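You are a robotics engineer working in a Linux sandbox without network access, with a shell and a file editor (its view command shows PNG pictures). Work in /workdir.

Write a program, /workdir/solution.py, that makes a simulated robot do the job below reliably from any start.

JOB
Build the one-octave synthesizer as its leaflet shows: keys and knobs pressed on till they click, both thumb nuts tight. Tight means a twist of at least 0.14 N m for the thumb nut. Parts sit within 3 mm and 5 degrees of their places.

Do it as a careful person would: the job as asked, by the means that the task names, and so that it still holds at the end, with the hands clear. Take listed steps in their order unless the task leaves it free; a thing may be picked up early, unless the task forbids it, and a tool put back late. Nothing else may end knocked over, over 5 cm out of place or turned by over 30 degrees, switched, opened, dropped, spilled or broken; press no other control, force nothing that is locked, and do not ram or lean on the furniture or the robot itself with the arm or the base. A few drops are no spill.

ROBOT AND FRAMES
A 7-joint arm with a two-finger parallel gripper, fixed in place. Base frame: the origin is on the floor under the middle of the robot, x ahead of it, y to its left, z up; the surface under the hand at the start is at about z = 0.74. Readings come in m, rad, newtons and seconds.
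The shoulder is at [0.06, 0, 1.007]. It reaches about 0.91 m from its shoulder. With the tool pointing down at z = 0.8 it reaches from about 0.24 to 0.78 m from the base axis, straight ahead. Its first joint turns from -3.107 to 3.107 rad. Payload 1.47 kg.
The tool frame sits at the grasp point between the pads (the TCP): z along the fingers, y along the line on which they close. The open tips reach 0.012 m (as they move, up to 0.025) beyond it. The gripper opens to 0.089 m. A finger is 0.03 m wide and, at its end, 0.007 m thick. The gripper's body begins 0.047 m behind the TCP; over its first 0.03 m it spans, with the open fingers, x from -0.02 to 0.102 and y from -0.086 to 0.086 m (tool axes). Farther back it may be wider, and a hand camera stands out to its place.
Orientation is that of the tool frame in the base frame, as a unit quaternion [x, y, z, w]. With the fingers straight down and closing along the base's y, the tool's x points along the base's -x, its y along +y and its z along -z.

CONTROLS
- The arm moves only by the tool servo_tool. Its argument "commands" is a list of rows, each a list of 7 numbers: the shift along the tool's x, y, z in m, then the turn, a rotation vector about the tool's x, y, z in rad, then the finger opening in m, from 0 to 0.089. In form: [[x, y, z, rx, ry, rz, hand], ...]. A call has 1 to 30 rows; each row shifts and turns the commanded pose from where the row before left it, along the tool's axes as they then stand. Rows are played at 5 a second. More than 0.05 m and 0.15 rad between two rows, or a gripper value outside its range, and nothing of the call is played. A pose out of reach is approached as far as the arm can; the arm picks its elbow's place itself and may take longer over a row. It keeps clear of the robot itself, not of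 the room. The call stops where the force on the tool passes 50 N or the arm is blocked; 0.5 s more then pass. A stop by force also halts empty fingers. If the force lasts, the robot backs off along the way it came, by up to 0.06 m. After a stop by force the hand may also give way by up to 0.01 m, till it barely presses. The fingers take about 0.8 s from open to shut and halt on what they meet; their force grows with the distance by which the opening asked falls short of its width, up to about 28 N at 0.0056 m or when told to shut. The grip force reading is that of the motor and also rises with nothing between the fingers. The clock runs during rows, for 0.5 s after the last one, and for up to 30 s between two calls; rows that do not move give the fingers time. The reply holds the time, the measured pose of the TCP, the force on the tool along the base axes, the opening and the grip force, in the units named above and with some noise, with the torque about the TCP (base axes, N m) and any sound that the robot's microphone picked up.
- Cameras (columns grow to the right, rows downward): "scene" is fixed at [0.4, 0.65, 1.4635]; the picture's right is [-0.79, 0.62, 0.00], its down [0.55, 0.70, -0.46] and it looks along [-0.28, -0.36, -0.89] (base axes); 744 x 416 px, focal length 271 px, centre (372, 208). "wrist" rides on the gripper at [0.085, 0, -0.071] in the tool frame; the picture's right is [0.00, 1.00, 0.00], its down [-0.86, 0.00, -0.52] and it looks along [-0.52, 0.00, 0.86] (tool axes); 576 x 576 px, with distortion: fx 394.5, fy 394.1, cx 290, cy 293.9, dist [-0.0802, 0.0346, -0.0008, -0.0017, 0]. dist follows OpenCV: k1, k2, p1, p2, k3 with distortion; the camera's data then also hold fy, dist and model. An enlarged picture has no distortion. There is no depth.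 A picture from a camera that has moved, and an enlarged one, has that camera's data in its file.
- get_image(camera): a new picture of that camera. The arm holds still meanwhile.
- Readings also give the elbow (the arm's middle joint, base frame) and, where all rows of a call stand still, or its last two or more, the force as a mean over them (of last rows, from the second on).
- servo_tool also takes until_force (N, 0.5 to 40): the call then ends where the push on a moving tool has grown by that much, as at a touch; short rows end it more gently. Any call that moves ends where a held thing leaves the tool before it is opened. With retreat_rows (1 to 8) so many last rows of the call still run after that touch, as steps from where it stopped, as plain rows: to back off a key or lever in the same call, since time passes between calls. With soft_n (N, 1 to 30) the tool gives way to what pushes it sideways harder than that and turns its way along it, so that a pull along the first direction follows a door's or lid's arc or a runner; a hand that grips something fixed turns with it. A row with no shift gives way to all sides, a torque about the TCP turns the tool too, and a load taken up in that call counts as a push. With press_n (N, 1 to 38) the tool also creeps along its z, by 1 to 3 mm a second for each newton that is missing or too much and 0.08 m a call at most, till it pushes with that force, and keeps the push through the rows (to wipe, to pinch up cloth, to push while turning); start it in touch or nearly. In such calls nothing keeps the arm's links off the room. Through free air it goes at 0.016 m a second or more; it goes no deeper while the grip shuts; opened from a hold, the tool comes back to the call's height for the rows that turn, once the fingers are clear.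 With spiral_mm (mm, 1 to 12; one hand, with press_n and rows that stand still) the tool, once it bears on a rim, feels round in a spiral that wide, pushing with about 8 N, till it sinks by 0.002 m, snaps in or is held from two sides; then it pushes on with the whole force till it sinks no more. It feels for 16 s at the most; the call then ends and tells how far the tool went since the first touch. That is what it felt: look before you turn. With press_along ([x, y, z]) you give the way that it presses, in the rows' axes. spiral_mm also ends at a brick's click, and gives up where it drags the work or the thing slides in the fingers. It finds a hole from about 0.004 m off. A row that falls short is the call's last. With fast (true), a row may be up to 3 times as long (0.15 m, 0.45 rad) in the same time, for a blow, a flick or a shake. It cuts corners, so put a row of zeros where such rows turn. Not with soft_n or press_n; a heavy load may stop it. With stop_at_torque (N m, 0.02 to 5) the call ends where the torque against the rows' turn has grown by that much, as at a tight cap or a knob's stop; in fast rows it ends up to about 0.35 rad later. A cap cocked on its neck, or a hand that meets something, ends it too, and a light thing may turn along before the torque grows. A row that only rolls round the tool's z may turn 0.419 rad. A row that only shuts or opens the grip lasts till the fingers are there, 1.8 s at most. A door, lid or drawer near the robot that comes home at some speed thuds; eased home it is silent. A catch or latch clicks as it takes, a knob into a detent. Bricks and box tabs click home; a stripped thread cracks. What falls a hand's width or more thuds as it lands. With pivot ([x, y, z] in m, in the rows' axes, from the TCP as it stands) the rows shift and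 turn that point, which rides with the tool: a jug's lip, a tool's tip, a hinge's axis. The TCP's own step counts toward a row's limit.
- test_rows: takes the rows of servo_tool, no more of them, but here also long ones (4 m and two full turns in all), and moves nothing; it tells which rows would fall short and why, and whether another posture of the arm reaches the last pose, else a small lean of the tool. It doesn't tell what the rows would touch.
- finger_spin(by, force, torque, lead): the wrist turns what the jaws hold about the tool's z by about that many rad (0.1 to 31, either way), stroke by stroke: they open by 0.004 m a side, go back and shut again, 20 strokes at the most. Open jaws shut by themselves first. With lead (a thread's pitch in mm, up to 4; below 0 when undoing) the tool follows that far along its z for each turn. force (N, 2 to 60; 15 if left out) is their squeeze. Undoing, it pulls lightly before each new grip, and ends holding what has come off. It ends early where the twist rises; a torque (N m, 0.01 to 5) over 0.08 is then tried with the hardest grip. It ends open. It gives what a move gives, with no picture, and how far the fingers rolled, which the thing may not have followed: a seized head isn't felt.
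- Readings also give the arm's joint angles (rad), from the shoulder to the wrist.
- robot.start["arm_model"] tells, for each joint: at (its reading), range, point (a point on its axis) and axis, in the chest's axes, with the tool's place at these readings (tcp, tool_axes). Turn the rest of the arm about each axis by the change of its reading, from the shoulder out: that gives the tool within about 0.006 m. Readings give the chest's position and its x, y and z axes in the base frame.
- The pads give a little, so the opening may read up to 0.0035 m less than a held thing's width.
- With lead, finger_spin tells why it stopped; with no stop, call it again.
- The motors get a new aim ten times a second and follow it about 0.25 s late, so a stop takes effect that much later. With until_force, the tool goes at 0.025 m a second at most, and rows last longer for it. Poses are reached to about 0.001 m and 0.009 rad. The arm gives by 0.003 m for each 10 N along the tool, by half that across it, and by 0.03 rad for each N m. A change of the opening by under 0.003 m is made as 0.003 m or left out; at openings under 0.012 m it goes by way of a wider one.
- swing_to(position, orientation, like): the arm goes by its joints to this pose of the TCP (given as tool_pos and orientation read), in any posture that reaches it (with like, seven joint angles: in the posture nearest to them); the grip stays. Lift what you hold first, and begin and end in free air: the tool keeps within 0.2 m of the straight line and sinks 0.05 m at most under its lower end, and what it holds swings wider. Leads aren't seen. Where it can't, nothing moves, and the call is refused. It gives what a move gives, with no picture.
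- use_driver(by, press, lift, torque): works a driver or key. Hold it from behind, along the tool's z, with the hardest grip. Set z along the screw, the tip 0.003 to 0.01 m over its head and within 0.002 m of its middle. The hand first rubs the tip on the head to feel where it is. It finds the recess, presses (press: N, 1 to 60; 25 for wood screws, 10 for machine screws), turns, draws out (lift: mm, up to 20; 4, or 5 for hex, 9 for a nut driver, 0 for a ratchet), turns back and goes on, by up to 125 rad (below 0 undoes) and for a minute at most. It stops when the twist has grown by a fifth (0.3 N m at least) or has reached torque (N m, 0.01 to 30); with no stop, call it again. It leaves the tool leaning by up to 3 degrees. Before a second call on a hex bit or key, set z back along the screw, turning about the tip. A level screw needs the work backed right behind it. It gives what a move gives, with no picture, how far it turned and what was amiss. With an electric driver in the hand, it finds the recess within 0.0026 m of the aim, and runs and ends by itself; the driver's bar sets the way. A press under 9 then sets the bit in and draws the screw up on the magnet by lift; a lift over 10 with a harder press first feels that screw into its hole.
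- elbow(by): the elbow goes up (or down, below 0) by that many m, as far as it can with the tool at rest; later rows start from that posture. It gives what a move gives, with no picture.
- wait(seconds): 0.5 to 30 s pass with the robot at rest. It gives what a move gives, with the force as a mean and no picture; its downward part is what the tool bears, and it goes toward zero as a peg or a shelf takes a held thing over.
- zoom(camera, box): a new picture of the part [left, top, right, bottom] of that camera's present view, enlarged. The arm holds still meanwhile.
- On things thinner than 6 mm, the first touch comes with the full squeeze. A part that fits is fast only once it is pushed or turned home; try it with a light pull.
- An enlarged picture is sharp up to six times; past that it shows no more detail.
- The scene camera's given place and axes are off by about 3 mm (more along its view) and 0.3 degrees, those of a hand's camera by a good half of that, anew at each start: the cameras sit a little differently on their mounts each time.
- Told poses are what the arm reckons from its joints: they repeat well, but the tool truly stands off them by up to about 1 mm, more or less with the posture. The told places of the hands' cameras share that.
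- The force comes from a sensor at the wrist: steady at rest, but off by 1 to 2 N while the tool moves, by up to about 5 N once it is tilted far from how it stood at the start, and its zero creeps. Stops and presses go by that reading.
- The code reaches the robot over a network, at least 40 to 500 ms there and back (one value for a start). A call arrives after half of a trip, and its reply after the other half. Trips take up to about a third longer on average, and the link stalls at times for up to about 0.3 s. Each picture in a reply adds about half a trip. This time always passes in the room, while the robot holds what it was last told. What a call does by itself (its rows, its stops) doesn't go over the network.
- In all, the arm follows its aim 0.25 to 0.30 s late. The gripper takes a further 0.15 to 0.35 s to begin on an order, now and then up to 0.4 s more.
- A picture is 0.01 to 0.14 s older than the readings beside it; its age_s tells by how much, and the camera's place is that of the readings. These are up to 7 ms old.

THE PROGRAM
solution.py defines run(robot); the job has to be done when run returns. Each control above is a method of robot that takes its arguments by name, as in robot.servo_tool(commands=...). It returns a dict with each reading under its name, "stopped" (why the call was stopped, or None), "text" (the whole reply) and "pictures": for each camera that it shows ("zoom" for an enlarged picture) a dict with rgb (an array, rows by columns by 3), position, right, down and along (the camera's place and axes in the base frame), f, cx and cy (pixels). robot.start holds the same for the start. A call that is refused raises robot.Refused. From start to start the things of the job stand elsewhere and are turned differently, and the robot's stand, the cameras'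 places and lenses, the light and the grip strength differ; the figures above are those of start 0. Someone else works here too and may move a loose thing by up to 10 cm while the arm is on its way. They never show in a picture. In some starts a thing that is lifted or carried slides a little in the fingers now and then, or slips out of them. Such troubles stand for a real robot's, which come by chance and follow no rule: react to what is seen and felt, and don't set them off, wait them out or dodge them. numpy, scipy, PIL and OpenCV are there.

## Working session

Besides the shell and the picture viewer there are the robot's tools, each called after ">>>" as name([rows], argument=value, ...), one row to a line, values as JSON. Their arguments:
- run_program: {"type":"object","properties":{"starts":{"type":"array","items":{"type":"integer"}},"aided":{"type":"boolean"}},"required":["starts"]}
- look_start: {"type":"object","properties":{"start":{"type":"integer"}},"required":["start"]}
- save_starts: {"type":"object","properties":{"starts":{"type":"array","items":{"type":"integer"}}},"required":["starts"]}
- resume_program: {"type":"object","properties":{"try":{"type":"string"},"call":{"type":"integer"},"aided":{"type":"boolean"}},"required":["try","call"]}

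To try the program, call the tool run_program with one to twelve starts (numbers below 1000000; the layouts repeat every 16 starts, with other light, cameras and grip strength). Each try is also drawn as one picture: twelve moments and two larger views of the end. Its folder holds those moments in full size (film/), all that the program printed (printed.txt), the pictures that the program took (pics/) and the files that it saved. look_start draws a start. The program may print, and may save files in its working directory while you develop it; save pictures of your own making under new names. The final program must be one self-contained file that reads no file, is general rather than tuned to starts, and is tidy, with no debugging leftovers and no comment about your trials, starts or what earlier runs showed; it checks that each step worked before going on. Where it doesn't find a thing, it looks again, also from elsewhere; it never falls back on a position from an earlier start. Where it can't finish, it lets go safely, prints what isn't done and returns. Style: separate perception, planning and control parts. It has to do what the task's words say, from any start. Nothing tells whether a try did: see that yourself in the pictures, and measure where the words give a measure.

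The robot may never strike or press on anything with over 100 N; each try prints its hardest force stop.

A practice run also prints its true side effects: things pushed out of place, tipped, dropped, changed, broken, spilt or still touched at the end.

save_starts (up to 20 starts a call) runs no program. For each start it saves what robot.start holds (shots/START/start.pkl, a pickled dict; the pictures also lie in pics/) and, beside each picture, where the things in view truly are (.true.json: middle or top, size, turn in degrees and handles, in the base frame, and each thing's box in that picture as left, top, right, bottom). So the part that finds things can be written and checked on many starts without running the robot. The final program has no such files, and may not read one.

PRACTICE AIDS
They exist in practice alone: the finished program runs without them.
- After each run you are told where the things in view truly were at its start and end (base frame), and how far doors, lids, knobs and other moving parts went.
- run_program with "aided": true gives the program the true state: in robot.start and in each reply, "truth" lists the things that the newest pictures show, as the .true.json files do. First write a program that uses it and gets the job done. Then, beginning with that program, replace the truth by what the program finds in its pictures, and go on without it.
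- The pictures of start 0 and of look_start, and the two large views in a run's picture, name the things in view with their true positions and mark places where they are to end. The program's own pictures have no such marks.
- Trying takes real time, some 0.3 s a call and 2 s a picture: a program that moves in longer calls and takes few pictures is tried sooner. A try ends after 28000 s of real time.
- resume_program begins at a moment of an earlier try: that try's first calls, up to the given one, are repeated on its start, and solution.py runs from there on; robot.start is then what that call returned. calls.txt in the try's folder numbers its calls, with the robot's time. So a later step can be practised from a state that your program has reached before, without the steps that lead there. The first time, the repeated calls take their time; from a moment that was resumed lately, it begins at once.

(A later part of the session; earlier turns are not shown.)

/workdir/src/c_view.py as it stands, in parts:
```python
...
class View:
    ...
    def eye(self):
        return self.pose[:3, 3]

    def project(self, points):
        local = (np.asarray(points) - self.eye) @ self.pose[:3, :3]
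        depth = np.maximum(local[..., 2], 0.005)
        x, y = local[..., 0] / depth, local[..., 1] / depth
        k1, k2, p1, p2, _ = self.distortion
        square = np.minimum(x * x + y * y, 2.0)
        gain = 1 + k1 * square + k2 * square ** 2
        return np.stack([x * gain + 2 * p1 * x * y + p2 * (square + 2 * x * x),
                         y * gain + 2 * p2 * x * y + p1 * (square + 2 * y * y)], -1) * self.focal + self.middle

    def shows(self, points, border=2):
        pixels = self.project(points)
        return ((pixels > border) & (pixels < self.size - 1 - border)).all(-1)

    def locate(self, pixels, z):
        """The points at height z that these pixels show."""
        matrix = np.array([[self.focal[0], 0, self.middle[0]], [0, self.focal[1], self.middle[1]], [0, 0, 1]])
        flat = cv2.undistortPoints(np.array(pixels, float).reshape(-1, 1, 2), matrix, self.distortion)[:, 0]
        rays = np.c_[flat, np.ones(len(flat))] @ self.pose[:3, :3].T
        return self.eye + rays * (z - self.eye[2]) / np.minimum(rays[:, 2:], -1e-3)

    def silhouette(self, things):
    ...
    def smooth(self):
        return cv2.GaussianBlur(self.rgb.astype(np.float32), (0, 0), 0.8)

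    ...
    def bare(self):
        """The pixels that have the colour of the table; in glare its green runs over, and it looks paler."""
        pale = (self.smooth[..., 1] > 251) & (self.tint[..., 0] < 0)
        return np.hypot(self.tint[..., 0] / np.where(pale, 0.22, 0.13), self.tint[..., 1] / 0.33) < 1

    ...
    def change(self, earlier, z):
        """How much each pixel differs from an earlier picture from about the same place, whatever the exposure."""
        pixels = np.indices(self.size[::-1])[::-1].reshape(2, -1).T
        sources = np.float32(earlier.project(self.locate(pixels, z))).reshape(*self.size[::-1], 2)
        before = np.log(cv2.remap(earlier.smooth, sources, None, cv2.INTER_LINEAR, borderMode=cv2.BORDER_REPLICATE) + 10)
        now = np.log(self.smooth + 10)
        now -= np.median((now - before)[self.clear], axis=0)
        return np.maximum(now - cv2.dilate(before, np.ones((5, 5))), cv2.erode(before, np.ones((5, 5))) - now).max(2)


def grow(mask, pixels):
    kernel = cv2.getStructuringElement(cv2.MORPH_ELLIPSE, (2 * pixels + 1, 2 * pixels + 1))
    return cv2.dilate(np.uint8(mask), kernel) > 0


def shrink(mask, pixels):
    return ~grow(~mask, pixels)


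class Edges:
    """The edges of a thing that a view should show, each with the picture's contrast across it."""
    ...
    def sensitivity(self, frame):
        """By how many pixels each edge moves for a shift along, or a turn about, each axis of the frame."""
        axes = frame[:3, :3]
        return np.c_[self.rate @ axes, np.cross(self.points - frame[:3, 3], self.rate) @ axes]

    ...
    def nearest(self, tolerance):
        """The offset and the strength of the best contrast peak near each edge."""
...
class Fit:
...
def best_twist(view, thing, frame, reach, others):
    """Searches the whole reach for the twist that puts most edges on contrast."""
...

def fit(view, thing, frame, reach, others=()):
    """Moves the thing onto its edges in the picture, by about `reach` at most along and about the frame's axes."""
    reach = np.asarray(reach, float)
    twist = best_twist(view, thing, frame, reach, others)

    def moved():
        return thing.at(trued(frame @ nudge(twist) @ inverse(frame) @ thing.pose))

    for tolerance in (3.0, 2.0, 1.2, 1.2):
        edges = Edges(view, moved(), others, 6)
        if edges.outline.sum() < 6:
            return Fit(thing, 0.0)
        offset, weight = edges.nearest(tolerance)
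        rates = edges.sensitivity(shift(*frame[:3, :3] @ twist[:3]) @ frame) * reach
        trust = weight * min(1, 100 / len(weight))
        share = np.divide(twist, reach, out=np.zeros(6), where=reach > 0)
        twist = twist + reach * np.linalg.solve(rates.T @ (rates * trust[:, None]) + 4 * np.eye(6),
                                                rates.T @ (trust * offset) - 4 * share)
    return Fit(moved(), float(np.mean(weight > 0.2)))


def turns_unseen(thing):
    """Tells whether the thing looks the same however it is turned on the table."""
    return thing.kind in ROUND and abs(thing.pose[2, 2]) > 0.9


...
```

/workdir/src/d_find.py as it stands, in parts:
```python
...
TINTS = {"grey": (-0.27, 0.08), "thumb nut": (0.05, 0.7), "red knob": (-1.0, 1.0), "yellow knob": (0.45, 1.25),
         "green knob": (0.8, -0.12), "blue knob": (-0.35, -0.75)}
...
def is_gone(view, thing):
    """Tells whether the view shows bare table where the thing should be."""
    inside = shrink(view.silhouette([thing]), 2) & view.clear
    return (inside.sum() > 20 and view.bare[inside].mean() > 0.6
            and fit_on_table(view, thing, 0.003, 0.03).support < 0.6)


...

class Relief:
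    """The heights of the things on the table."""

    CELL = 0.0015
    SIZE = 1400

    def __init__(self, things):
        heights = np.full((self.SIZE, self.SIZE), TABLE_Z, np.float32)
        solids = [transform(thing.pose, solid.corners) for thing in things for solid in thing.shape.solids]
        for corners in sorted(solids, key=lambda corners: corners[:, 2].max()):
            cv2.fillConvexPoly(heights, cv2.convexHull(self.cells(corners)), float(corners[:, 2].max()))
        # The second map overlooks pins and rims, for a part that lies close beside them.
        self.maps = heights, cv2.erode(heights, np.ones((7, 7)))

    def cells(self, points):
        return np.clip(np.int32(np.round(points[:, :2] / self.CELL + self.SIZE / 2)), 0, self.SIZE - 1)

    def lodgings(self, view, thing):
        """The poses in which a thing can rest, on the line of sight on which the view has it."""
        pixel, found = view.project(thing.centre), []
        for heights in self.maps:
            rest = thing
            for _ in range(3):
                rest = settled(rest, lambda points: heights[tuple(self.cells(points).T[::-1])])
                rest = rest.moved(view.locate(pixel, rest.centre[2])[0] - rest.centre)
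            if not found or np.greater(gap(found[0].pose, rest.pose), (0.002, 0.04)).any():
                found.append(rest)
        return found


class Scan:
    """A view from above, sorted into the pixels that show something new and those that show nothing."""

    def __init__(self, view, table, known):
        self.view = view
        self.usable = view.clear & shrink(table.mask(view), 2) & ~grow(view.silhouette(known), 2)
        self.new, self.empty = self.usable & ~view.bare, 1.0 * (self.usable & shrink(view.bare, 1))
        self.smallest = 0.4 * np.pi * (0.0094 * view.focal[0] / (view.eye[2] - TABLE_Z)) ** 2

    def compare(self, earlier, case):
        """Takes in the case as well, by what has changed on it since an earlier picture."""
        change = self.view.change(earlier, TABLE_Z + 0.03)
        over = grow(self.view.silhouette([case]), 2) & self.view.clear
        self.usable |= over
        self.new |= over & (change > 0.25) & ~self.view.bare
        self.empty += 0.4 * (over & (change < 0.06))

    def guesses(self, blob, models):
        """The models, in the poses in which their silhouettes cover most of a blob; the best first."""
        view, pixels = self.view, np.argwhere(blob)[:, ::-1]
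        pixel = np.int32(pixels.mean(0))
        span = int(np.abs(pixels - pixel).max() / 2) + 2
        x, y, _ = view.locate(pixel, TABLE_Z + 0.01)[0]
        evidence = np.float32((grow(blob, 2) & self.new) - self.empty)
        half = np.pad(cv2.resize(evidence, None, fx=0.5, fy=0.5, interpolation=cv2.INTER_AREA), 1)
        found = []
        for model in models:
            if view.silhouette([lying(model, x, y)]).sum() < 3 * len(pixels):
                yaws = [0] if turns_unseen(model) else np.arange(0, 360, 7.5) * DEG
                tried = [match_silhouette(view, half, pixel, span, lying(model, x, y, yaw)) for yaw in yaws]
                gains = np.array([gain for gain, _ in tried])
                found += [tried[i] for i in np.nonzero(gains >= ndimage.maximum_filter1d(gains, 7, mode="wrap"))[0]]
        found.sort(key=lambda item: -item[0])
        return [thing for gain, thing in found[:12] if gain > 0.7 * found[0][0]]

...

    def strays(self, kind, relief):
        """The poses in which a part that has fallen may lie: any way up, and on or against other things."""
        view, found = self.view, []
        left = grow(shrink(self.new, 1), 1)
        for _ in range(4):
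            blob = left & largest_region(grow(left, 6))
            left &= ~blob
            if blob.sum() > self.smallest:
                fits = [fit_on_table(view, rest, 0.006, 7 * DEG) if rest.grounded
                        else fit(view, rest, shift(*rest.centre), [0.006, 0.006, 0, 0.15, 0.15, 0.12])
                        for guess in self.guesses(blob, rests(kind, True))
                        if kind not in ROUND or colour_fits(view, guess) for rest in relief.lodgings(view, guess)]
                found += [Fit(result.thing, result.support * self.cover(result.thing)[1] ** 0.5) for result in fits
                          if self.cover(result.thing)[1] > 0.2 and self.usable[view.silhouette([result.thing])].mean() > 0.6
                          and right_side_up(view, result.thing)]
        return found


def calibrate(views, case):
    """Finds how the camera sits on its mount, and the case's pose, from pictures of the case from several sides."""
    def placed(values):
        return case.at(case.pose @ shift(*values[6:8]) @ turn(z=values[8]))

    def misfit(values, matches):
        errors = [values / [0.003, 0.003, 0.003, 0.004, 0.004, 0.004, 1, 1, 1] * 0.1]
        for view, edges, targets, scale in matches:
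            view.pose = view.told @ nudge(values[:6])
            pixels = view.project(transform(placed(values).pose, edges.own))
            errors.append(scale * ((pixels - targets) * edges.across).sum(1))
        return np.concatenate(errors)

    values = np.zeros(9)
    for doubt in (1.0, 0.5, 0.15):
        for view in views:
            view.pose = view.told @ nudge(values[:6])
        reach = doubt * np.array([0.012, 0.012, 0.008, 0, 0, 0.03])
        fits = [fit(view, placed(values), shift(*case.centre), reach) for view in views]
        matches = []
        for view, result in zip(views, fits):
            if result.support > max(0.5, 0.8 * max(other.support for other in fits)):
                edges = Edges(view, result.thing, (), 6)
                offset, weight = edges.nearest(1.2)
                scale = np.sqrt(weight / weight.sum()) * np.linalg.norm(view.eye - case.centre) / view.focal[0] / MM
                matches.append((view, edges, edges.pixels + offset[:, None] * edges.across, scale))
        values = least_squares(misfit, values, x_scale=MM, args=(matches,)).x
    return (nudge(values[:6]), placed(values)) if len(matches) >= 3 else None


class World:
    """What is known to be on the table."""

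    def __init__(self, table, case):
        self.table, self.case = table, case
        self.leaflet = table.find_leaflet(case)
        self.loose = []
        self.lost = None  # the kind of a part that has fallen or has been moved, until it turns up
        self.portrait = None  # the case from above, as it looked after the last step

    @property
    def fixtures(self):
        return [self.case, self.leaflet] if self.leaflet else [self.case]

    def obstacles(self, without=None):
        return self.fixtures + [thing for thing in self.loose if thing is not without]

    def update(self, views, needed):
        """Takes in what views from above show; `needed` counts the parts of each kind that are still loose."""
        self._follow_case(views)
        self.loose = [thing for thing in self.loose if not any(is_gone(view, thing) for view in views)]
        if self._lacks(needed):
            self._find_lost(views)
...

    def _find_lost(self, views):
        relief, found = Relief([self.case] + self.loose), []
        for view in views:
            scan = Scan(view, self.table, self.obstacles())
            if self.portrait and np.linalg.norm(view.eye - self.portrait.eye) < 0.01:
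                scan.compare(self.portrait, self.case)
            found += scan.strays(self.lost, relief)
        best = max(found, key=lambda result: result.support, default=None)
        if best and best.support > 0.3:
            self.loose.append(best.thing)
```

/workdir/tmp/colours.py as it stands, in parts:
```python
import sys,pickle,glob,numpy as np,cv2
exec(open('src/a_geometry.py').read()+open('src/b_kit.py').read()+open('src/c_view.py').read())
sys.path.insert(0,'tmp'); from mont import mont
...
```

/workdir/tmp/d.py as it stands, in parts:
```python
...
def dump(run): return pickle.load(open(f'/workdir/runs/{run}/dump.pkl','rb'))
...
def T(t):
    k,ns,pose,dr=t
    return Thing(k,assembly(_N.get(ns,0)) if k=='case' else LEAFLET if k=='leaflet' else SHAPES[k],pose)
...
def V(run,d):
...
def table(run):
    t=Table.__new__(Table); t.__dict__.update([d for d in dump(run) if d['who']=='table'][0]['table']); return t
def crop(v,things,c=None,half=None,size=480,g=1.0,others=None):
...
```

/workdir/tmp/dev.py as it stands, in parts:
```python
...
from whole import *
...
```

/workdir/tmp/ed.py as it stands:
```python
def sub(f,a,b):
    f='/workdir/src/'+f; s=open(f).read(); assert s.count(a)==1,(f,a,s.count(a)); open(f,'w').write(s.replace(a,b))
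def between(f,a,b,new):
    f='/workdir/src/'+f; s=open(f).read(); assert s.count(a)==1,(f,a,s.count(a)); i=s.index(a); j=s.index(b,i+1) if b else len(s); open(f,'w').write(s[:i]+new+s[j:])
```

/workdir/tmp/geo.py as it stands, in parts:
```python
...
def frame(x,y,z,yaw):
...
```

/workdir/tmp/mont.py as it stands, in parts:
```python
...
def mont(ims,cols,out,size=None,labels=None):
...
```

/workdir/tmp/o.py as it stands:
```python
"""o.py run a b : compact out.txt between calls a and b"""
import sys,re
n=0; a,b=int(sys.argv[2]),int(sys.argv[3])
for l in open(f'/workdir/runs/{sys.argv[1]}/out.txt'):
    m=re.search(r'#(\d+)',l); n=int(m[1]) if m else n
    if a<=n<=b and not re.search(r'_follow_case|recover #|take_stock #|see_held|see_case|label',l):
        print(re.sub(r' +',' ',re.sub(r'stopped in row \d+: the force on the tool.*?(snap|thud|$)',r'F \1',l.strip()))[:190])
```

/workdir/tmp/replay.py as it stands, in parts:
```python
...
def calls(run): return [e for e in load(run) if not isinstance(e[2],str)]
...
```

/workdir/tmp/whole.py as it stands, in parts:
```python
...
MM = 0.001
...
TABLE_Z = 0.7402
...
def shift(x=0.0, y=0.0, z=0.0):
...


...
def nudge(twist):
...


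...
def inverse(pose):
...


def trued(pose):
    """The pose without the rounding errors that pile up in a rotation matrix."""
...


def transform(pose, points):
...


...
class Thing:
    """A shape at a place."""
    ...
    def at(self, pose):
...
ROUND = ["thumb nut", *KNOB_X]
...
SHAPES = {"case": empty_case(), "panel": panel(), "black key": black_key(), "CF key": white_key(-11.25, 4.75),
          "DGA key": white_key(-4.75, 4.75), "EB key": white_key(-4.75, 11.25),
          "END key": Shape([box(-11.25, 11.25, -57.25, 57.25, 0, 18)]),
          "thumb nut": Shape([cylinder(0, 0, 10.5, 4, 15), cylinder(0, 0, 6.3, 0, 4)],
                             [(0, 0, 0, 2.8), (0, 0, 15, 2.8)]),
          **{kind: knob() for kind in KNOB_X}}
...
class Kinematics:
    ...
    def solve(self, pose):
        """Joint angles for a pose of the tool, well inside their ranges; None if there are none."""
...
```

View /workdir/tmp/m.png

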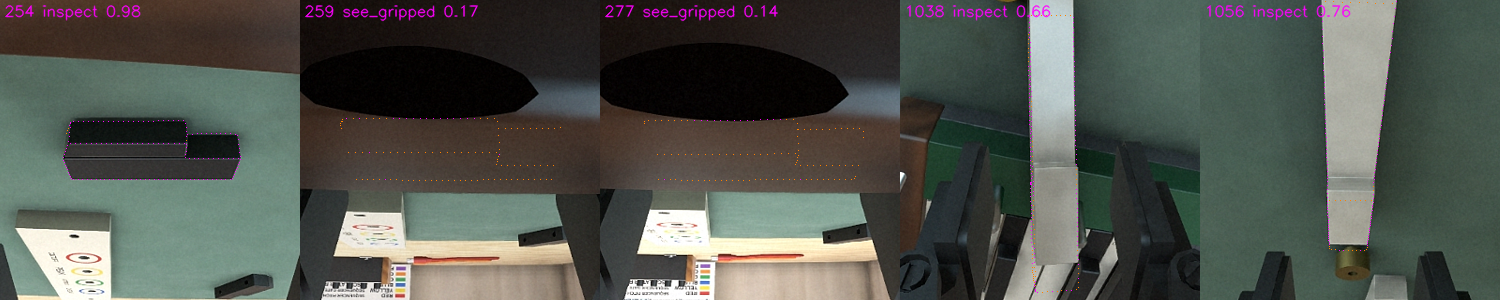

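```bash
cd /workdir && python3 tmp/o.py 022_start49 676 740 | head -30; echo ...; python3 tmp/o.py 022_start49 826 900 | head -14; echo ======; python3 tmp/o.py 022_start50 574 790 | grep -v 'servo_tool' | head -90
```

```text
lower_into_place #676 white key 5 (G)
DROP DGA key 678 [-127. 11. 117.]
white key 5 (G): the DGA key slipped out of the fingers
stock 2 views; missing {} extra {} lost DGA key -> None odd ['<DGA key [555. 69.6 751.4] up[-1. -0. 0.] y10.0>'] cpu 2
pick #688 <DGA key [555. 69.6 751.4] up[-1. -0. 0.] y10.0> <w18.0 o34 c1.00 k0>
fit #692 inspect DGA key s0.90 mm[-0. -0.6 -1.4] deg[-0.8 4.7 0.2]
fit #697 see_gripped DGA key s0.74 mm[ 0.8 0.4 -0. ] deg[-0. -0. 0.1]
put_down #698
pick #704 <DGA key [555. 69.6 797.4] up[0. 1. 0.] y0.0> <w22.5 o38 c1.00 k0>
fit #710 inspect DGA key s0.95 mm[0.2 1.7 0. ] deg[ 0. 0. -1.7]
fit #715 see_gripped DGA key s0.92 mm[-0.2 0.3 0. ] deg[ 0. -0. 0.]
put_down #716
pick #722 <DGA key [555. 69.6 749.2] up[0. 0. 1.] y170.0> <w22.5 o39 c0.00 k0>
fit #726 inspect DGA key s0.96 mm[0. 0.4 0. ] deg[-177.1 32.3 -0. ]
pick #726 <DGA key [555.1 70. 749.2] up[-0. -0. -1.] y169.3> <w22.5 o39 c1.30 k0>
fit #731 inspect DGA key s0.98 mm[ 0.1 -0. 0. ] deg[ 0. -0. 0.]
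fit #736 see_gripped DGA key s0.96 mm[ 0.2 -0.2 0. ] deg[-0. 0. 0.1]
put_down #737
white key 5 (G): there is no free way
put_down #737
white key 5 (G): there is no free way
put_down #737
white key 5 (G): there is no free way
put_down #737
white key 5 (G): there is no free way
put_down #737
REFUSED swing_to it found no way there; nothing moved
...
fit #826 see_gripped DGA key s0.91 mm[-0.1 -0.6 0. ] deg[0. 0. 0.3]
lower_into_place #827 white key 6 (A)
DROP DGA key 829 [ 17. -60. 117.]
white key 6 (A): the DGA key slipped out of the fingers
stock 2 views; missing {'DGA key': 1} extra {} lost DGA key -> DGA key odd [] cpu 3
survey #839
stock 11 views; missing {'DGA key': 1} extra {} lost DGA key -> DGA key odd [] cpu 8
white key 6 (A): no DGA key is at hand
survey #872
======
lower_into_place #574 white key 6 (A)
DROP DGA key 576 [-33. -31. 117.]
white key 6 (A): the DGA key slipped out of the fingers
fit #586 is_gone panel s0.02 mm[-0.2 -1.4 0. ] deg[0. 0. 0.4]
stock 2 views; missing {'panel': 1} extra {} lost DGA key -> None odd ['<DGA key [434.8 406.5 784.4] up[ 0.17 -0.01 -0.98] y52.3>'] cpu 4
pick #586 <DGA key [434.8 406.5 784.4] up[ 0.17 -0.01 -0.98] y52.3> <w11.6 o28 c2.46 k0>
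fit #590 inspect DGA key s0.72 mm[3.3 0.2 6.4] deg[-8.1 -3.1 1.9]
put_down #596
pick #603 <DGA key [372.9 535.3 749.2] up[-0. -0. -1.] y10.1> <w22.5 o39 c1.00 k0>
fit #607 inspect DGA key s0.93 mm[11. 2.2 0. ] deg[-177.2 -31.5 0. ]
pick #607 <DGA key [383.9 537.5 749.2] up[0. 0. 1.] y10.1> <w22.5 o39 c0.00 k0>
fit #610 inspect DGA key s0.92 mm[-0.1 -0.1 0. ] deg[0. 0. 0.]
fit #615 see_gripped DGA key s0.90 mm[-0.2 0.6 0. ] deg[ 0. 0. -0.1]
lower_into_place #616 white key 6 (A)
white key 6 (A): the DGA key slipped out of the fingers
stock 2 views; missing {'panel': 1} extra {} lost DGA key -> None odd [] cpu 4
pick #625 <DGA key [385. 539.1 749.2] up[0. 0. 1.] y10.8> <w22.5 o39 c0.00 k0>
fit #629 inspect DGA key s1.00 mm[ 0. -0. 0.] deg[ 0. 0. -0.]
fit #634 see_gripped DGA key s0.94 mm[-0.7 0.1 0. ] deg[ 0. 0. -0.1]
lower_into_place #635 white key 6 (A)
at #646 off[-0.1 -0.5] z22.4..22.8
press_home #648 white key 6 (A)
pick #659 <EB key [253.4 672.3 749.2] up[0. 0. 1.] y45.3> <w22.5 o39 c0.00 k0>
fit #663 inspect EB key s1.00 mm[-0.1 -0.2 0. ] deg[ 0. 0. -0.1]
fit #668 see_gripped EB key s0.99 mm[0.1 0.2 0. ] deg[ 0. 0. -0.2]
lower_into_place #669 white key 7 (B)
#671 swing_to t1030.5 z109.2 F[8.1, -3.5, 1.8] w0.0 the held thing left the tool; the commanded p
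white key 7 (B): the EB key slipped out of the fingers
stock 2 views; missing {'panel': 1} extra {} lost EB key -> None odd ['<EB key [379.7 581.8 751.4] up[-1. -0. -0.] y44.2>'] cpu 3
pick #679 <EB key [379.7 581.8 751.4] up[-1. -0. -0.] y44.2> <w18.0 o34 c2.00 k0>
fit #683 inspect EB key s0.95 mm[ 0.3 -0.4 0. ] deg[-0. -0. 0.]
fit #688 see_gripped EB key s0.91 mm[-0.2 0.3 0. ] deg[-0. 0. -0.]
put_down #689
pick #695 <EB key [394.3 557.5 751.4] up[-1. -0. 0.] y-10.0> <w18.0 o34 c1.00 k0>
fit #699 inspect EB key s0.90 mm[-0.5 0.2 0. ] deg[ 0. 0. -0.]
fit #704 see_gripped EB key s0.92 mm[-0.1 0.1 0. ] deg[-0. 0. -0.1]
put_down #705
REFUSED swing_to it found no way there; nothing moved
white key 7 (B): something is in the way on the table
put_down #715
white key 7 (B): something is in the way on the table
put_down #720
white key 7 (B): something is in the way on the table
put_down #725
white key 7 (B): something is in the way on the table
put_down #730
white key 7 (B): something is in the way on the table
put_down #735
white key 7 (B): something is in the way on the table
put_down #740
#743 swing_to t1132.6 z117.9 F[-1.1, 1.8, -0.4] w0.0 the held thing left the tool; the commanded p
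white key 7 (B): the EB key slipped out of the fingers
stock 2 views; missing {'panel': 1} extra {} lost EB key -> None odd ['<EB key [487.7 403.7 779.7] up[ 0.95 0.19 -0.25] y-85.9>'] cpu 6
pick #751 <EB key [487.7 403.7 779.7] up[ 0.95 0.19 -0.25] y-85.9> <w22.0 o38 c2.29 k0>
fit #755 inspect EB key s0.16 mm[-4. 1.2 -0.9] deg[0.6 3.8 1.3]
white key 7 (B): the EB key isn't where it was seen
stock 2 views; missing {'panel': 1} extra {} lost EB key -> None odd ['<EB key [487.5 404.5 779.7] up[ 0.95 0.19 -0.25] y-85.8>'] cpu 5
pick #762 <EB key [487.5 404.5 779.7] up[ 0.95 0.19 -0.25] y-85.8> <w22.0 o38 c2.29 k0>
fit #766 inspect EB key s0.15 mm[-3. 1.2 -0.1] deg[1.5 2.6 1.1]
white key 7 (B): the EB key isn't where it was seen
stock 2 views; missing {'panel': 1} extra {} lost EB key -> None odd ['<EB key [491.5 391.5 797. ] up[0.94 0.13 0.32] y-84.6>'] cpu 4
pick #773 <EB key [491.5 391.5 797. ] up[0.94 0.13 0.32] y-84.6> <w24.5 o40 c2.06 k0>
fit #777 inspect EB key s0.24 mm[-3.4 0.1 -0.7] deg[0.1 7.8 0.1]
white key 7 (B): the EB key isn't where it was seen
stock 2 views; missing {'panel': 1} extra {} lost EB key -> None odd ['<EB key [491.7 391.5 797. ] up[0.94 0.13 0.31] y-84.6>'] cpu 4
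pick #784 <EB key [491.7 391.5 797. ] up[0.94 0.13 0.31] y-84.6> <w24.5 o40 c2.06 k0>
fit #788 inspect EB key s0.23 mm[-3.4 -0.1 -0.5] deg[0. 7.7 0.1]
white key 7 (B): the EB key isn't where it was seen
```

```bash
cd /workdir && python3 tmp/o.py 022_start51 250 420 | grep -v 'servo_tool' | head -60
```

```text
pick #250 <black key [673.1 215.9 754.2] up[0. 0. 1.] y30.0> <w12.0 o28 c0.00 k0>
fit #254 inspect black key s0.99 mm[ 0.9 -0.3 0. ] deg[0. 0. 0.7]
fit #259 see_gripped black key s0.98 mm[-0.3 -0.1 0. ] deg[ 0. 0. -0.2]
lower_into_place #260 black key 4
#263 swing_to t395.6 z113.2 F[-0.7, 1.9, 0.2] w0.0 the held thing left the tool; the commanded p
black key 4: the black key slipped out of the fingers
stock 2 views; missing {} extra {} lost black key -> None odd ['<black key [485.4 258.4 789.2] up[-0.13 0.03 0.99] y-135.9>'] cpu 6
pick #271 <black key [485.4 258.4 789.2] up[-0.13 0.03 0.99] y-135.9> <w14.5 o30 c2.18 k0>
fit #275 inspect black key s0.41 mm[ 5.2 -1.3 0.4] deg[ 1.6 -1.7 -1.7]
black key 4: the fingers didn't get the black key
fit #289 is_gone black key s1.00 mm[ 0.3 -0.3 0. ] deg[0. 0. 0.]
stock 2 views; missing {} extra {} lost black key -> None odd [] cpu 5
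pick #289 <black key [707.3 27.2 746.2] up[ 1. 0. -0.] y-138.1> <w28.0 o44 c2.00 k0>
fit #293 inspect black key s0.93 mm[-0.4 0.1 0. ] deg[ 0. 0. -0.1]
fit #298 see_gripped black key s0.87 mm[-0.2 0.3 0. ] deg[ 0. 0. -0.4]
put_down #299
pick #305 <black key [709.9 10.1 746.2] up[1. 0. 0.] y-170.0> <w71.5 o88 c1.00 k0>
fit #309 inspect black key s0.90 mm[-0. 0. 0.] deg[-0. 0. 0.4]
fit #314 see_gripped black key s0.84 mm[-0.1 1.1 0. ] deg[-0. -0. -0.3]
put_down #315
pick #321 <black key [709.9 10.1 754.2] up[0. 0. 1.] y-90.0> <w12.0 o28 c0.00 k0>
fit #327 inspect black key s0.96 mm[-2. 0.3 0. ] deg[0. 0. 0.5]
fit #332 see_gripped black key s0.93 mm[0.3 0. 0. ] deg[0. 0. 0.1]
lower_into_place #333 black key 4
at #346 off[-0.1 -0.7] z20.0..20.6
press_home #348 black key 4
pick #359 <panel [579.6 165.5 746.2] up[0. 0. 1.] y40.9> <w56.0 o72 c2.00 k0>
fit #363 inspect panel s0.96 mm[-0.2 0.8 0. ] deg[0. 0. 0.]
fit #368 see_gripped panel s0.77 mm[0.1 0.2 0. ] deg[0. 0. 0.1]
put_down #369
pick #375 <panel [567.8 151.9 746.2] up[0. 0. 1.] y170.0> <w56.0 o72 c2.00 k0>
fit #379 inspect panel s0.99 mm[-0.2 0.3 0. ] deg[ 0. 0. -0.1]
fit #384 see_gripped panel s0.88 mm[-0.1 -0.2 0. ] deg[ 0. 0. -0.]
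put_down #385
pick #391 <blue knob [609.5 304.6 749.1] up[0. 0. 1.] y90.0> <w19.2 o35 c2.00 k0>
fit #395 inspect blue knob s1.00 mm[-0.6 -0.4 0. ] deg[0. 0. 0.]
fit #400 see_gripped blue knob s1.00 mm[-0.1 0.1 0. ] deg[0. 0. 0.]
put_down #401
pick #407 <blue knob [601.2 302.6 749.1] up[0. 0. 1.] y90.0> <w19.2 o35 c2.00 k0>
fit #411 inspect blue knob s1.00 mm[-0.1 0.2 0. ] deg[0. 0. 0.]
fit #416 see_gripped blue knob s1.00 mm[-0.3 0.1 0. ] deg[0. 0. 0.]
put_down #417
```

```bash
cd /workdir && cat > tmp/st.py <<'E'
"""st.py size run:n ... : the stock views after call n, with odd things drawn"""
from d import *
size=int(sys.argv[1]); ims=[]; labs=[]
for a in sys.argv[2:]:
    run,n=a.split(':'); d=[d for d in dump(run) if d['who']=='stock' and d['n']>=int(n)][0]
    for x in d['views'][-2:]:
        v=V(run,x); ims.append(crop(v,[t for t in map(T,d['loose']) if t.kind==d['lost']],(288,230),200,size)); labs.append(f"{run[-2:]} {x['n']}")
mont(ims,1500//size,'tmp/m.png',None,labs)
E
python3 tmp/st.py 370 022_start49:829 022_start50:743 022_start51:263 022_start51:285
```

```text
(no output)
```

View /workdir/tmp/m.png

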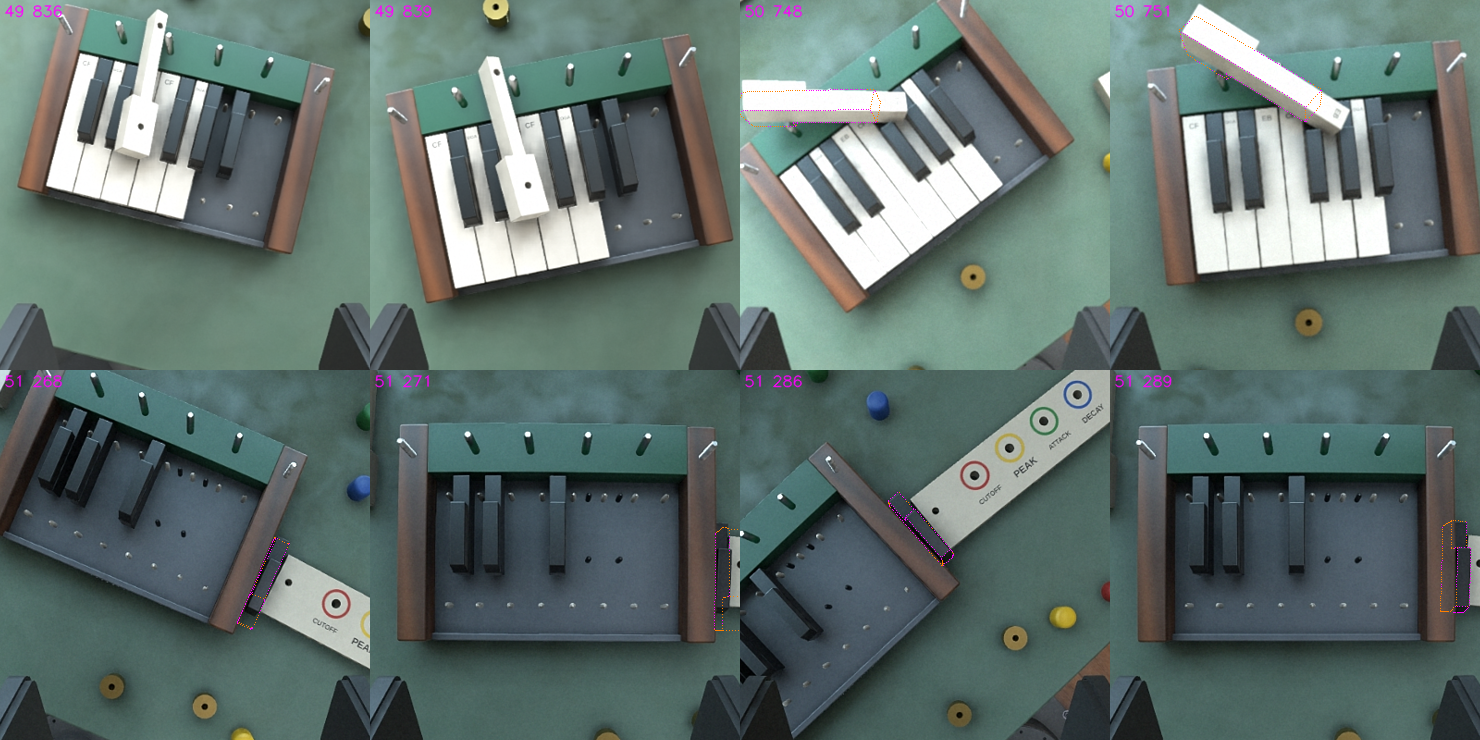

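```bash
cd /workdir
cat > tmp/e1.py <<'E'
from ed import *
between('c_view.py','def fit(view','def turns_unseen','''def refine(views, thing, frame, reach, others=(), twist=np.zeros(6)):
    """Draws the thing on to the nearest edges in all the views, starting from a twist along and about the frame's axes."""
    def moved():
        return thing.at(trued(frame @ nudge(twist) @ inverse(frame) @ thing.pose))

    for tolerance in (3.0, 2.0, 1.2, 1.2):
        found = [edges for view in views if (edges := Edges(view, moved(), others, 6)).outline.sum() >= 6]
        if not found:
            return Fit(thing, 0.0)
        offset, weight = np.hstack([edges.nearest(tolerance) for edges in found])
        rates = np.vstack([edges.sensitivity(shift(*frame[:3, :3] @ twist[:3]) @ frame) for edges in found]) * reach
        trust = weight * min(1, 100 * len(found) / len(weight))
        share = np.divide(twist, reach, out=np.zeros(6), where=reach > 0)
        twist = twist + reach * np.linalg.solve(rates.T @ (rates * trust[:, None]) + 4 * np.eye(6),
                                                rates.T @ (trust * offset) - 4 * share)
    return Fit(moved(), float(np.mean(weight > 0.2)))


def fit(view, thing, frame, reach, others=()):
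    """Moves the thing on to its edges in the picture, by about `reach` at most along and about the frame's axes."""
    reach = np.asarray(reach, float)
    return refine([view], thing, frame, reach, others, best_twist(view, thing, frame, reach, others))


''')
between('d_find.py','class Relief:','class Scan:','''class Relief:
    """The heights of the things on the table."""

    CELL = 0.0015
    SIZE = 1400

    def __init__(self, things):
        self.heights = np.full((self.SIZE, self.SIZE), TABLE_Z, np.float32)
        solids = [transform(thing.pose, solid.corners) for thing in things for solid in thing.shape.solids]
        for corners in sorted(solids, key=lambda corners: corners[:, 2].max()):
            cv2.fillConvexPoly(self.heights, cv2.convexHull(self.cells(corners)), float(corners[:, 2].max()))
        self.heights = cv2.erode(self.heights, np.ones((2, 2)))

    def cells(self, points):
        return np.clip(np.int32(points[..., :2] / self.CELL + self.SIZE / 2 + 0.5), 0, self.SIZE - 1)

    def height(self, points):
        cells = self.cells(points)
        return self.heights[cells[..., 1], cells[..., 0]]

    def seen_from(self, view):
        """The height of what each pixel of a view shows."""
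        low, high = (np.float32(view.locate(view.pixels, TABLE_Z + z)) for z in (0, 0.07))
        shown = low[:, 2]
        for share in np.linspace(0, 1, 29, dtype=np.float32):
            points = low + share * (high - low)
            shown = np.where(self.height(points) >= points[:, 2], points[:, 2], shown)
        return shown.reshape(view.size[::-1])


''')
sub('c_view.py','''    def project(self, points):''','''    @property
    def pixels(self):
        return np.indices(self.size[::-1])[::-1].reshape(2, -1).T

    def project(self, points):''')
sub('c_view.py','''        pixels = np.indices(self.size[::-1])[::-1].reshape(2, -1).T
        sources = np.float32(earlier.project(self.locate(pixels, z)))''','''        sources = np.float32(earlier.project(self.locate(self.pixels, z)))''')
between('d_find.py','    def compare(self','    def guesses','')
between('d_find.py','''
    def strays(self''','def calibrate','''

class Clues:
    """What a view tells about a part that has fallen: the pixels that speak for it or against it, and new edges."""

    DIRECTIONS = 12

    def __init__(self, scan, kind, relief, case, portrait):
        view, new, same = scan.view, scan.new, False
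        if portrait:
            change, over = view.change(portrait, TABLE_Z + 0.03), grow(view.silhouette([case]), 2)
            new, same = new | (over & (change > 0.12)), over & (change < 0.05)
        alike = self._alike(view, kind)
        self.view, self.relief = view, relief
        self.new = new & alike & view.clear
        self.evidence = cv2.GaussianBlur(np.float32(np.where(alike, new - 0.1 * same, -0.7) * view.clear), (0, 0), 1.5)

    @staticmethod
    def _alike(view, kind):
        """The pixels whose colour a part of this kind could have."""
        if kind in ROUND:
            return ~view.bare & (np.linalg.norm(view.tint - TINTS[kind], axis=2) < 0.55)
        light = view.smooth.max(2)
        brightness = np.log((light + 1) / np.median(light[view.bare] if view.bare.any() else light))
        grey = ~view.bare & (np.linalg.norm(view.tint - TINTS["grey"], axis=2) < 0.4)
        return grey & (brightness < 0.45 if kind == "black key" else brightness > -0.3)

    @cached_property
    def floor(self):
        return self.relief.seen_from(self.view) - 0.001

    @cached_property
    def edges(self):
        """For each direction, how near each pixel is to an edge that runs that way; edges by what is new count most."""
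        dx, dy = (cv2.Sobel(self.view.smooth, -1, *order, scale=1 / 8) for order in ((1, 0), (0, 1)))
        xx, yy, xy = (dx * dx).sum(2), (dy * dy).sum(2), (dx * dy).sum(2)
        contrast, normal = np.sqrt(xx + yy), 0.5 * np.arctan2(2 * xy, xx - yy)
        peaks = cv2.Canny(*(np.int16(20 * contrast * f(normal)) for f in (np.cos, np.sin)), 30, 50, L2gradient=True) > 0
        strength = peaks * self.view.clear * np.where(grow(self.new, 4), 1, 0.3) * contrast ** 2 / (contrast ** 2 + 3 ** 2)
        maps = [np.float32(strength * (np.abs(np.cos(normal - angle)) < 0.25))
                for angle in np.arange(self.DIRECTIONS) * np.pi / self.DIRECTIONS]
        return np.array([cv2.GaussianBlur(cv2.dilate(layer, np.ones((3, 3))), (0, 0), 1.5) for layer in maps])

    def spots(self, count):
        """The largest patches of what is new, each as the size and the points of the relief that it covers."""
        labels, _ = ndimage.label(grow(left := grow(shrink(self.new, 1), 1), 8))
        sizes = np.bincount(labels[left], minlength=1) * ((self.view.eye[2] - TABLE_Z) / self.view.focal[0]) ** 2
        return [(sizes[i], np.argwhere(left & (labels == i))[:, ::-1]) for i in np.argsort(-sizes)[:count]
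                if sizes[i] > (0.008) ** 2]

    def _look_up(self, points):
        pixels = self.view.project(points)
        x, y = np.moveaxis(np.clip(np.int32(pixels + 0.5), 0, self.view.size - 1), -1, 0)
        seen = (np.abs(pixels - self.view.size / 2) < self.view.size / 2).all(-1) & (points[..., 2] > self.floor[y, x])
        return pixels, x, y, seen

    def cover(self, points):
        """How much speaks for a part that fills these points, -1 to 1."""
        _, x, y, seen = self._look_up(points)
        return (self.evidence[y, x] * seen).mean(-1)

    def outline(self, points, tangents, facing):
        """The share of the edges facing the camera that are there in the picture."""
        pixels, x, y, seen = self._look_up(points)
        along = self.view.project(points + MM * tangents) - pixels
        directions = np.int32(np.arctan2(along[..., 1], along[..., 0]) / np.pi * self.DIRECTIONS + 12.5) % self.DIRECTIONS
        return (self.edges[directions, y, x] * seen * facing).sum(-1) / np.maximum(facing.sum(-1), 1)


class Search:
    """Seeks the pose of a part that may lie any way up and on other things, by breeding the poses that suit the clues."""

    def __init__(self, kind, clues, relief):
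        self.kind, self.shape, self.clues, self.relief = kind, SHAPES[kind], clues, relief
        self.random = np.random.default_rng(0)
        self.bulk = self.random.permutation(self.shape.bulk - self.shape.centre)[:70]
        self.some = self.random.permutation(len(self.shape.points))[:130]

    def score(self, turns, centres, by_edges=True):
        def placed(vectors):
            return vectors @ turns.transpose(0, 2, 1)

        shape, some = self.shape, self.some
        bulk = placed(self.bulk) + centres[:, None]
        depth = self.relief.height(bulk) - bulk[..., 2]
        score = np.mean([clues.cover(bulk) for clues in self.clues], axis=0)
        score -= 2 * np.clip(depth / 0.004, 0, 1).mean(1) + np.clip((-depth.max(1) - 0.008) / 0.03, 0, 1)
        if by_edges:
            own = shape.points[some] - shape.centre
            points, tangents = placed(own) + centres[:, None], placed(shape.tangents[some])
            for clues in self.clues:
                eyes = ((clues.view.eye - centres)[:, None] @ turns)[:, 0]
                a, b = (eyes @ faces[some].T > (own * faces[some]).sum(1) for faces in (shape.face_a, shape.face_b))
                score += 2 * clues.outline(points, tangents, (a != b) | (a & ~shape.rounded[some])) / len(self.clues)
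        return score

    def seeds(self, view, pixels, count):
        """Poses near those of rest, in which the part shows at one of the pixels."""
        random = self.random
        angles = np.c_[random.uniform(0, 360, count), random.normal(0, 12, count),
                       90 * random.integers(4, size=count) + random.normal(0, 12, count)]
        turns = Rotation.from_euler("ZXY", angles, degrees=True).as_matrix()
        low, high = (view.locate(picked := random.choice(pixels, count), TABLE_Z) if z == 0
                     else view.locate(picked, TABLE_Z + z) for z in (0, 0.075))
        points = low + random.uniform(0.05, 1, (count, 1)) * (high - low)
        return turns, points - (turns @ random.choice(self.bulk, count)[..., None])[..., 0]

    def vary(self, turns, centres, size):
        """Poses near the given ones; some are rolled over or turned end for end."""
        random, count = self.random, len(turns)
        size = size * np.exp(random.normal(0, 0.7, (count, 1)))
        jumps = np.c_[np.zeros(count), 0.5 * random.integers(4, size=count), random.integers(2, size=count)] * np.pi
        jumps = Rotation.from_euler("xyz", jumps * (random.random((count, 1)) < 0.2))
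        extent = np.ptp(self.bulk, axis=0)
        arms = np.sqrt((extent ** 2).sum() - extent ** 2) / 2
        steps = Rotation.from_rotvec(random.normal(0, size, (count, 3)) / arms) * jumps
        slides = random.normal(0, size, (count, 3)) * (extent / extent.min()) ** 0.5
        return turns @ steps.as_matrix(), centres + (turns @ slides[..., None])[..., 0]

    def best_of_each_sort(self, turns, centres, scores, count):
        """The best poses, with only a few of those that are much alike."""
        order = np.argsort(-scores)
        sorts = np.round(np.c_[centres / 0.012, turns[:, :, 1:].reshape(-1, 6) * 1.5])[order]
        kept = order[np.sort(np.unique(sorts, axis=0, return_index=True)[1])[:count]]
        return turns[kept], centres[kept], scores[kept]

    def run(self, view, pixels, others):
        """The likeliest poses of the part that shows at these pixels of a view."""
        turns, centres = self.seeds(view, pixels, 15000)
        turns, centres, _ = self.best_of_each_sort(turns, centres, self.score(turns, centres, False), 800)
        scores = self.score(turns, centres)
        for size, count in zip(np.geomspace(0.003, 0.0005, 24), np.int32(np.geomspace(250, 8, 24))):
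            turns, centres, scores = self.best_of_each_sort(turns, centres, scores, count)
            parents = np.arange(700) % len(turns)
            young = self.vary(turns[parents], centres[parents], size)
            turns, centres, scores = map(np.concatenate, zip((turns, centres, scores), (*young, self.score(*young))))
        found = []
        for rotation, centre, _ in zip(*self.best_of_each_sort(turns, centres, scores, 6)):
            pose = shift(*centre - rotation @ self.shape.centre)
            pose[:3, :3] = rotation
            result = refine([clues.view for clues in self.clues], Thing(self.kind, self.shape, pose), shift(*centre),
                            np.array([0.003, 0.003, 0.003, 0.1, 0.1, 0.1]), others)
            score = self.score(result.thing.pose[None, :3, :3], result.thing.centre[None])[0]
            found.append(Fit(result.thing, (score + result.support) / 3))
        return found


''')
between('d_find.py','    def _find_lost(self',None,'''    def _find_lost(self, views):
        relief, clues, found = Relief([self.case] + self.loose), [], []
        for view in views:
            portrait = next((other for other in self.portraits if np.linalg.norm(view.eye - other.eye) < 0.01), None)
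            clues.append(Clues(Scan(view, self.table, self.obstacles()), self.lost, relief, self.case, portrait))
        spots = sorted(((size, pixels, one.view) for one in clues for size, pixels in one.spots(3)), key=lambda s: -s[0])
        searched = []
        for _, pixels, view in spots:
            place = view.locate(pixels.mean(0), TABLE_Z + 0.02)[0]
            if len(searched) < 3 and all(np.linalg.norm(place - other) > 0.04 for other in searched):
                searched.append(place)
                showing = [one for one in clues if one.view.shows(place, 20)]
                showing.sort(key=lambda one: -one.new[tuple(np.int32(one.view.project(place))[::-1])].sum())
                found += Search(self.lost, showing[:4], relief).run(view, pixels, self.obstacles()) if showing else []
        best = max(found, key=lambda result: result.support, default=None)
        if best and best.support > 0.3:
            self.loose.append(best.thing)
        return found
''')
sub('d_find.py','''        self.portrait = None  # the case from above, as it looked after the last step''','''        self.portraits = []  # the case from above, as it looked after the last step''')
E
cd tmp && python3 e1.py && cd .. && cat > tmp/t37.py <<'E'
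"""t37.py run:n ... offline stray search"""
from d import *
def setup(run,n):
    d=[d for d in dump(run) if d['who']=='stock' and d['n']>=int(n)][0]
    w=World.__new__(World); w.table=table(run); fx=[T(t) for t in d['fixtures']]; w.case=fx[0]; w.leaflet=fx[1] if len(fx)>1 else None
    w.loose=[T(t) for t in d['before']]; w.lost=d['lost']; p=d.get('portraits') or [d['portrait']]; w.portraits=[V(run,x) for x in p]
    return w,[V(run,x) for x in d['views']],d
def truth(run,n,kind,c):
    L=R.calls(run); ts=[t for i in range(n-8,n+1) for t in L[i][2].get('truth') or [] if kind.split()[0].lower() in t['name']]
    if not ts: return ''
    t=min(ts,key=lambda t:np.linalg.norm(np.array(t['centre'])-c)); return f"err{np.round((c-t['centre'])*1000)} tilt{t['tilt']}"
if __name__=='__main__':
  ims=[];labs=[]
  for a in sys.argv[1:]:
    run,n=a.split(':'); w,vs,d=setup(run,n); t0=time.time(); w.loose=[t for t in w.loose if not any(is_gone(v,t) for v in vs)]
    found=sorted(w._find_lost(vs),key=lambda r:-r.support)
    if not found: print(a,'nothing'); continue
    b=found[0].thing; print(a,w.lost,'%.0fs'%(time.time()-t0),[round(r.support,2) for r in found[:4]],'up',b.pose[2,:3].round(2),'tilt%.0f'%np.degrees(np.arccos(b.pose[2,2])),truth(run,d['n'],w.lost,b.centre))
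    v=min(vs,key=lambda v:np.linalg.norm(v.project(b.centre)-288))
    ims.append(crop(v,[b],v.project(b.centre),110,245,others=[w.case])); labs.append(a[7:])
  mont(ims,6,'tmp/m.png',None,labs)
E
python3 tmp/t37.py 022_start49:829 022_start50:743 022_start51:263 022_start51:285 022_start48:771 022_start48:913 022_start48:1023 022_start50:576 022_start49:223 022_start49:449 022_start49:678 021_start46:758
```

```text
022_start49:829 DGA key 4s [np.float32(0.68), np.float32(0.68), np.float32(0.67), np.float32(0.67)] up [ 0.52 -0.04 -0.85] tilt149 err[-1. -0.  1.] tilt147
022_start50:743 EB key 5s [np.float32(0.95), np.float32(0.93), np.float32(0.93), np.float32(0.89)] up [ 0.74 -0.67 -0.03] tilt92 err[ 101. -212.   15.] tilt0
022_start51:263 black key 3s [np.float32(0.57), np.float32(0.56), np.float32(0.56), np.float32(0.56)] up [-0.18 -0.25 -0.95] tilt162 err[0. 1. 7.] tilt0
022_start51:285 black key 2s [np.float32(0.61), np.float32(0.6), np.float32(0.57), np.float32(0.57)] up [-0.14 -0.15 -0.98] tilt168 err[1. 1. 3.] tilt0
022_start48:771 EB key 4s [np.float32(0.81), np.float32(0.81), np.float32(0.81), np.float32(0.81)] up [-0.05  0.01  1.  ] tilt3 err[-0.  0.  1.] tilt2
022_start48:913 DGA key 3s [np.float32(0.95), np.float32(0.95), np.float32(0.95), np.float32(0.95)] up [-1.   -0.09  0.  ] tilt90 err[-1.  1. -1.] tilt90
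022_start48:1023 EB key 3s [np.float32(0.9), np.float32(0.88), np.float32(0.88), np.float32(0.87)] up [0.66 0.75 0.06] tilt86 err[ -7. -15.  13.] tilt96
022_start50:576 DGA key 5s [np.float32(0.8), np.float32(0.8), np.float32(0.79), np.float32(0.79)] up [ 0.18 -0.17 -0.97] tilt165 err[-2. -0.  6.] tilt8
022_start49:223 black key 2s [np.float32(0.86), np.float32(0.8), np.float32(0.78), np.float32(0.73)] up [ 0.94 -0.    0.35] tilt69 err[-2.  0.  3.] tilt90
022_start49:449 CF key 1s [np.float32(1.06), np.float32(1.06), np.float32(1.06), np.float32(1.03)] up [ 1.   -0.02  0.02] tilt89 err[-0. -2.  3.] tilt90
022_start49:678 DGA key 2s [np.float32(1.04), np.float32(1.04), np.float32(1.04), np.float32(1.04)] up [-0.01 -0.01 -1.  ] tilt179 err[-0. -1.  1.] tilt0
021_start46:758 thumb nut 2s [np.float32(0.88), np.float32(0.88), np.float32(0.88), np.float32(0.87)] up [-0.74  0.67  0.01] tilt89 err[ 0.  0. -0.] tilt90
```

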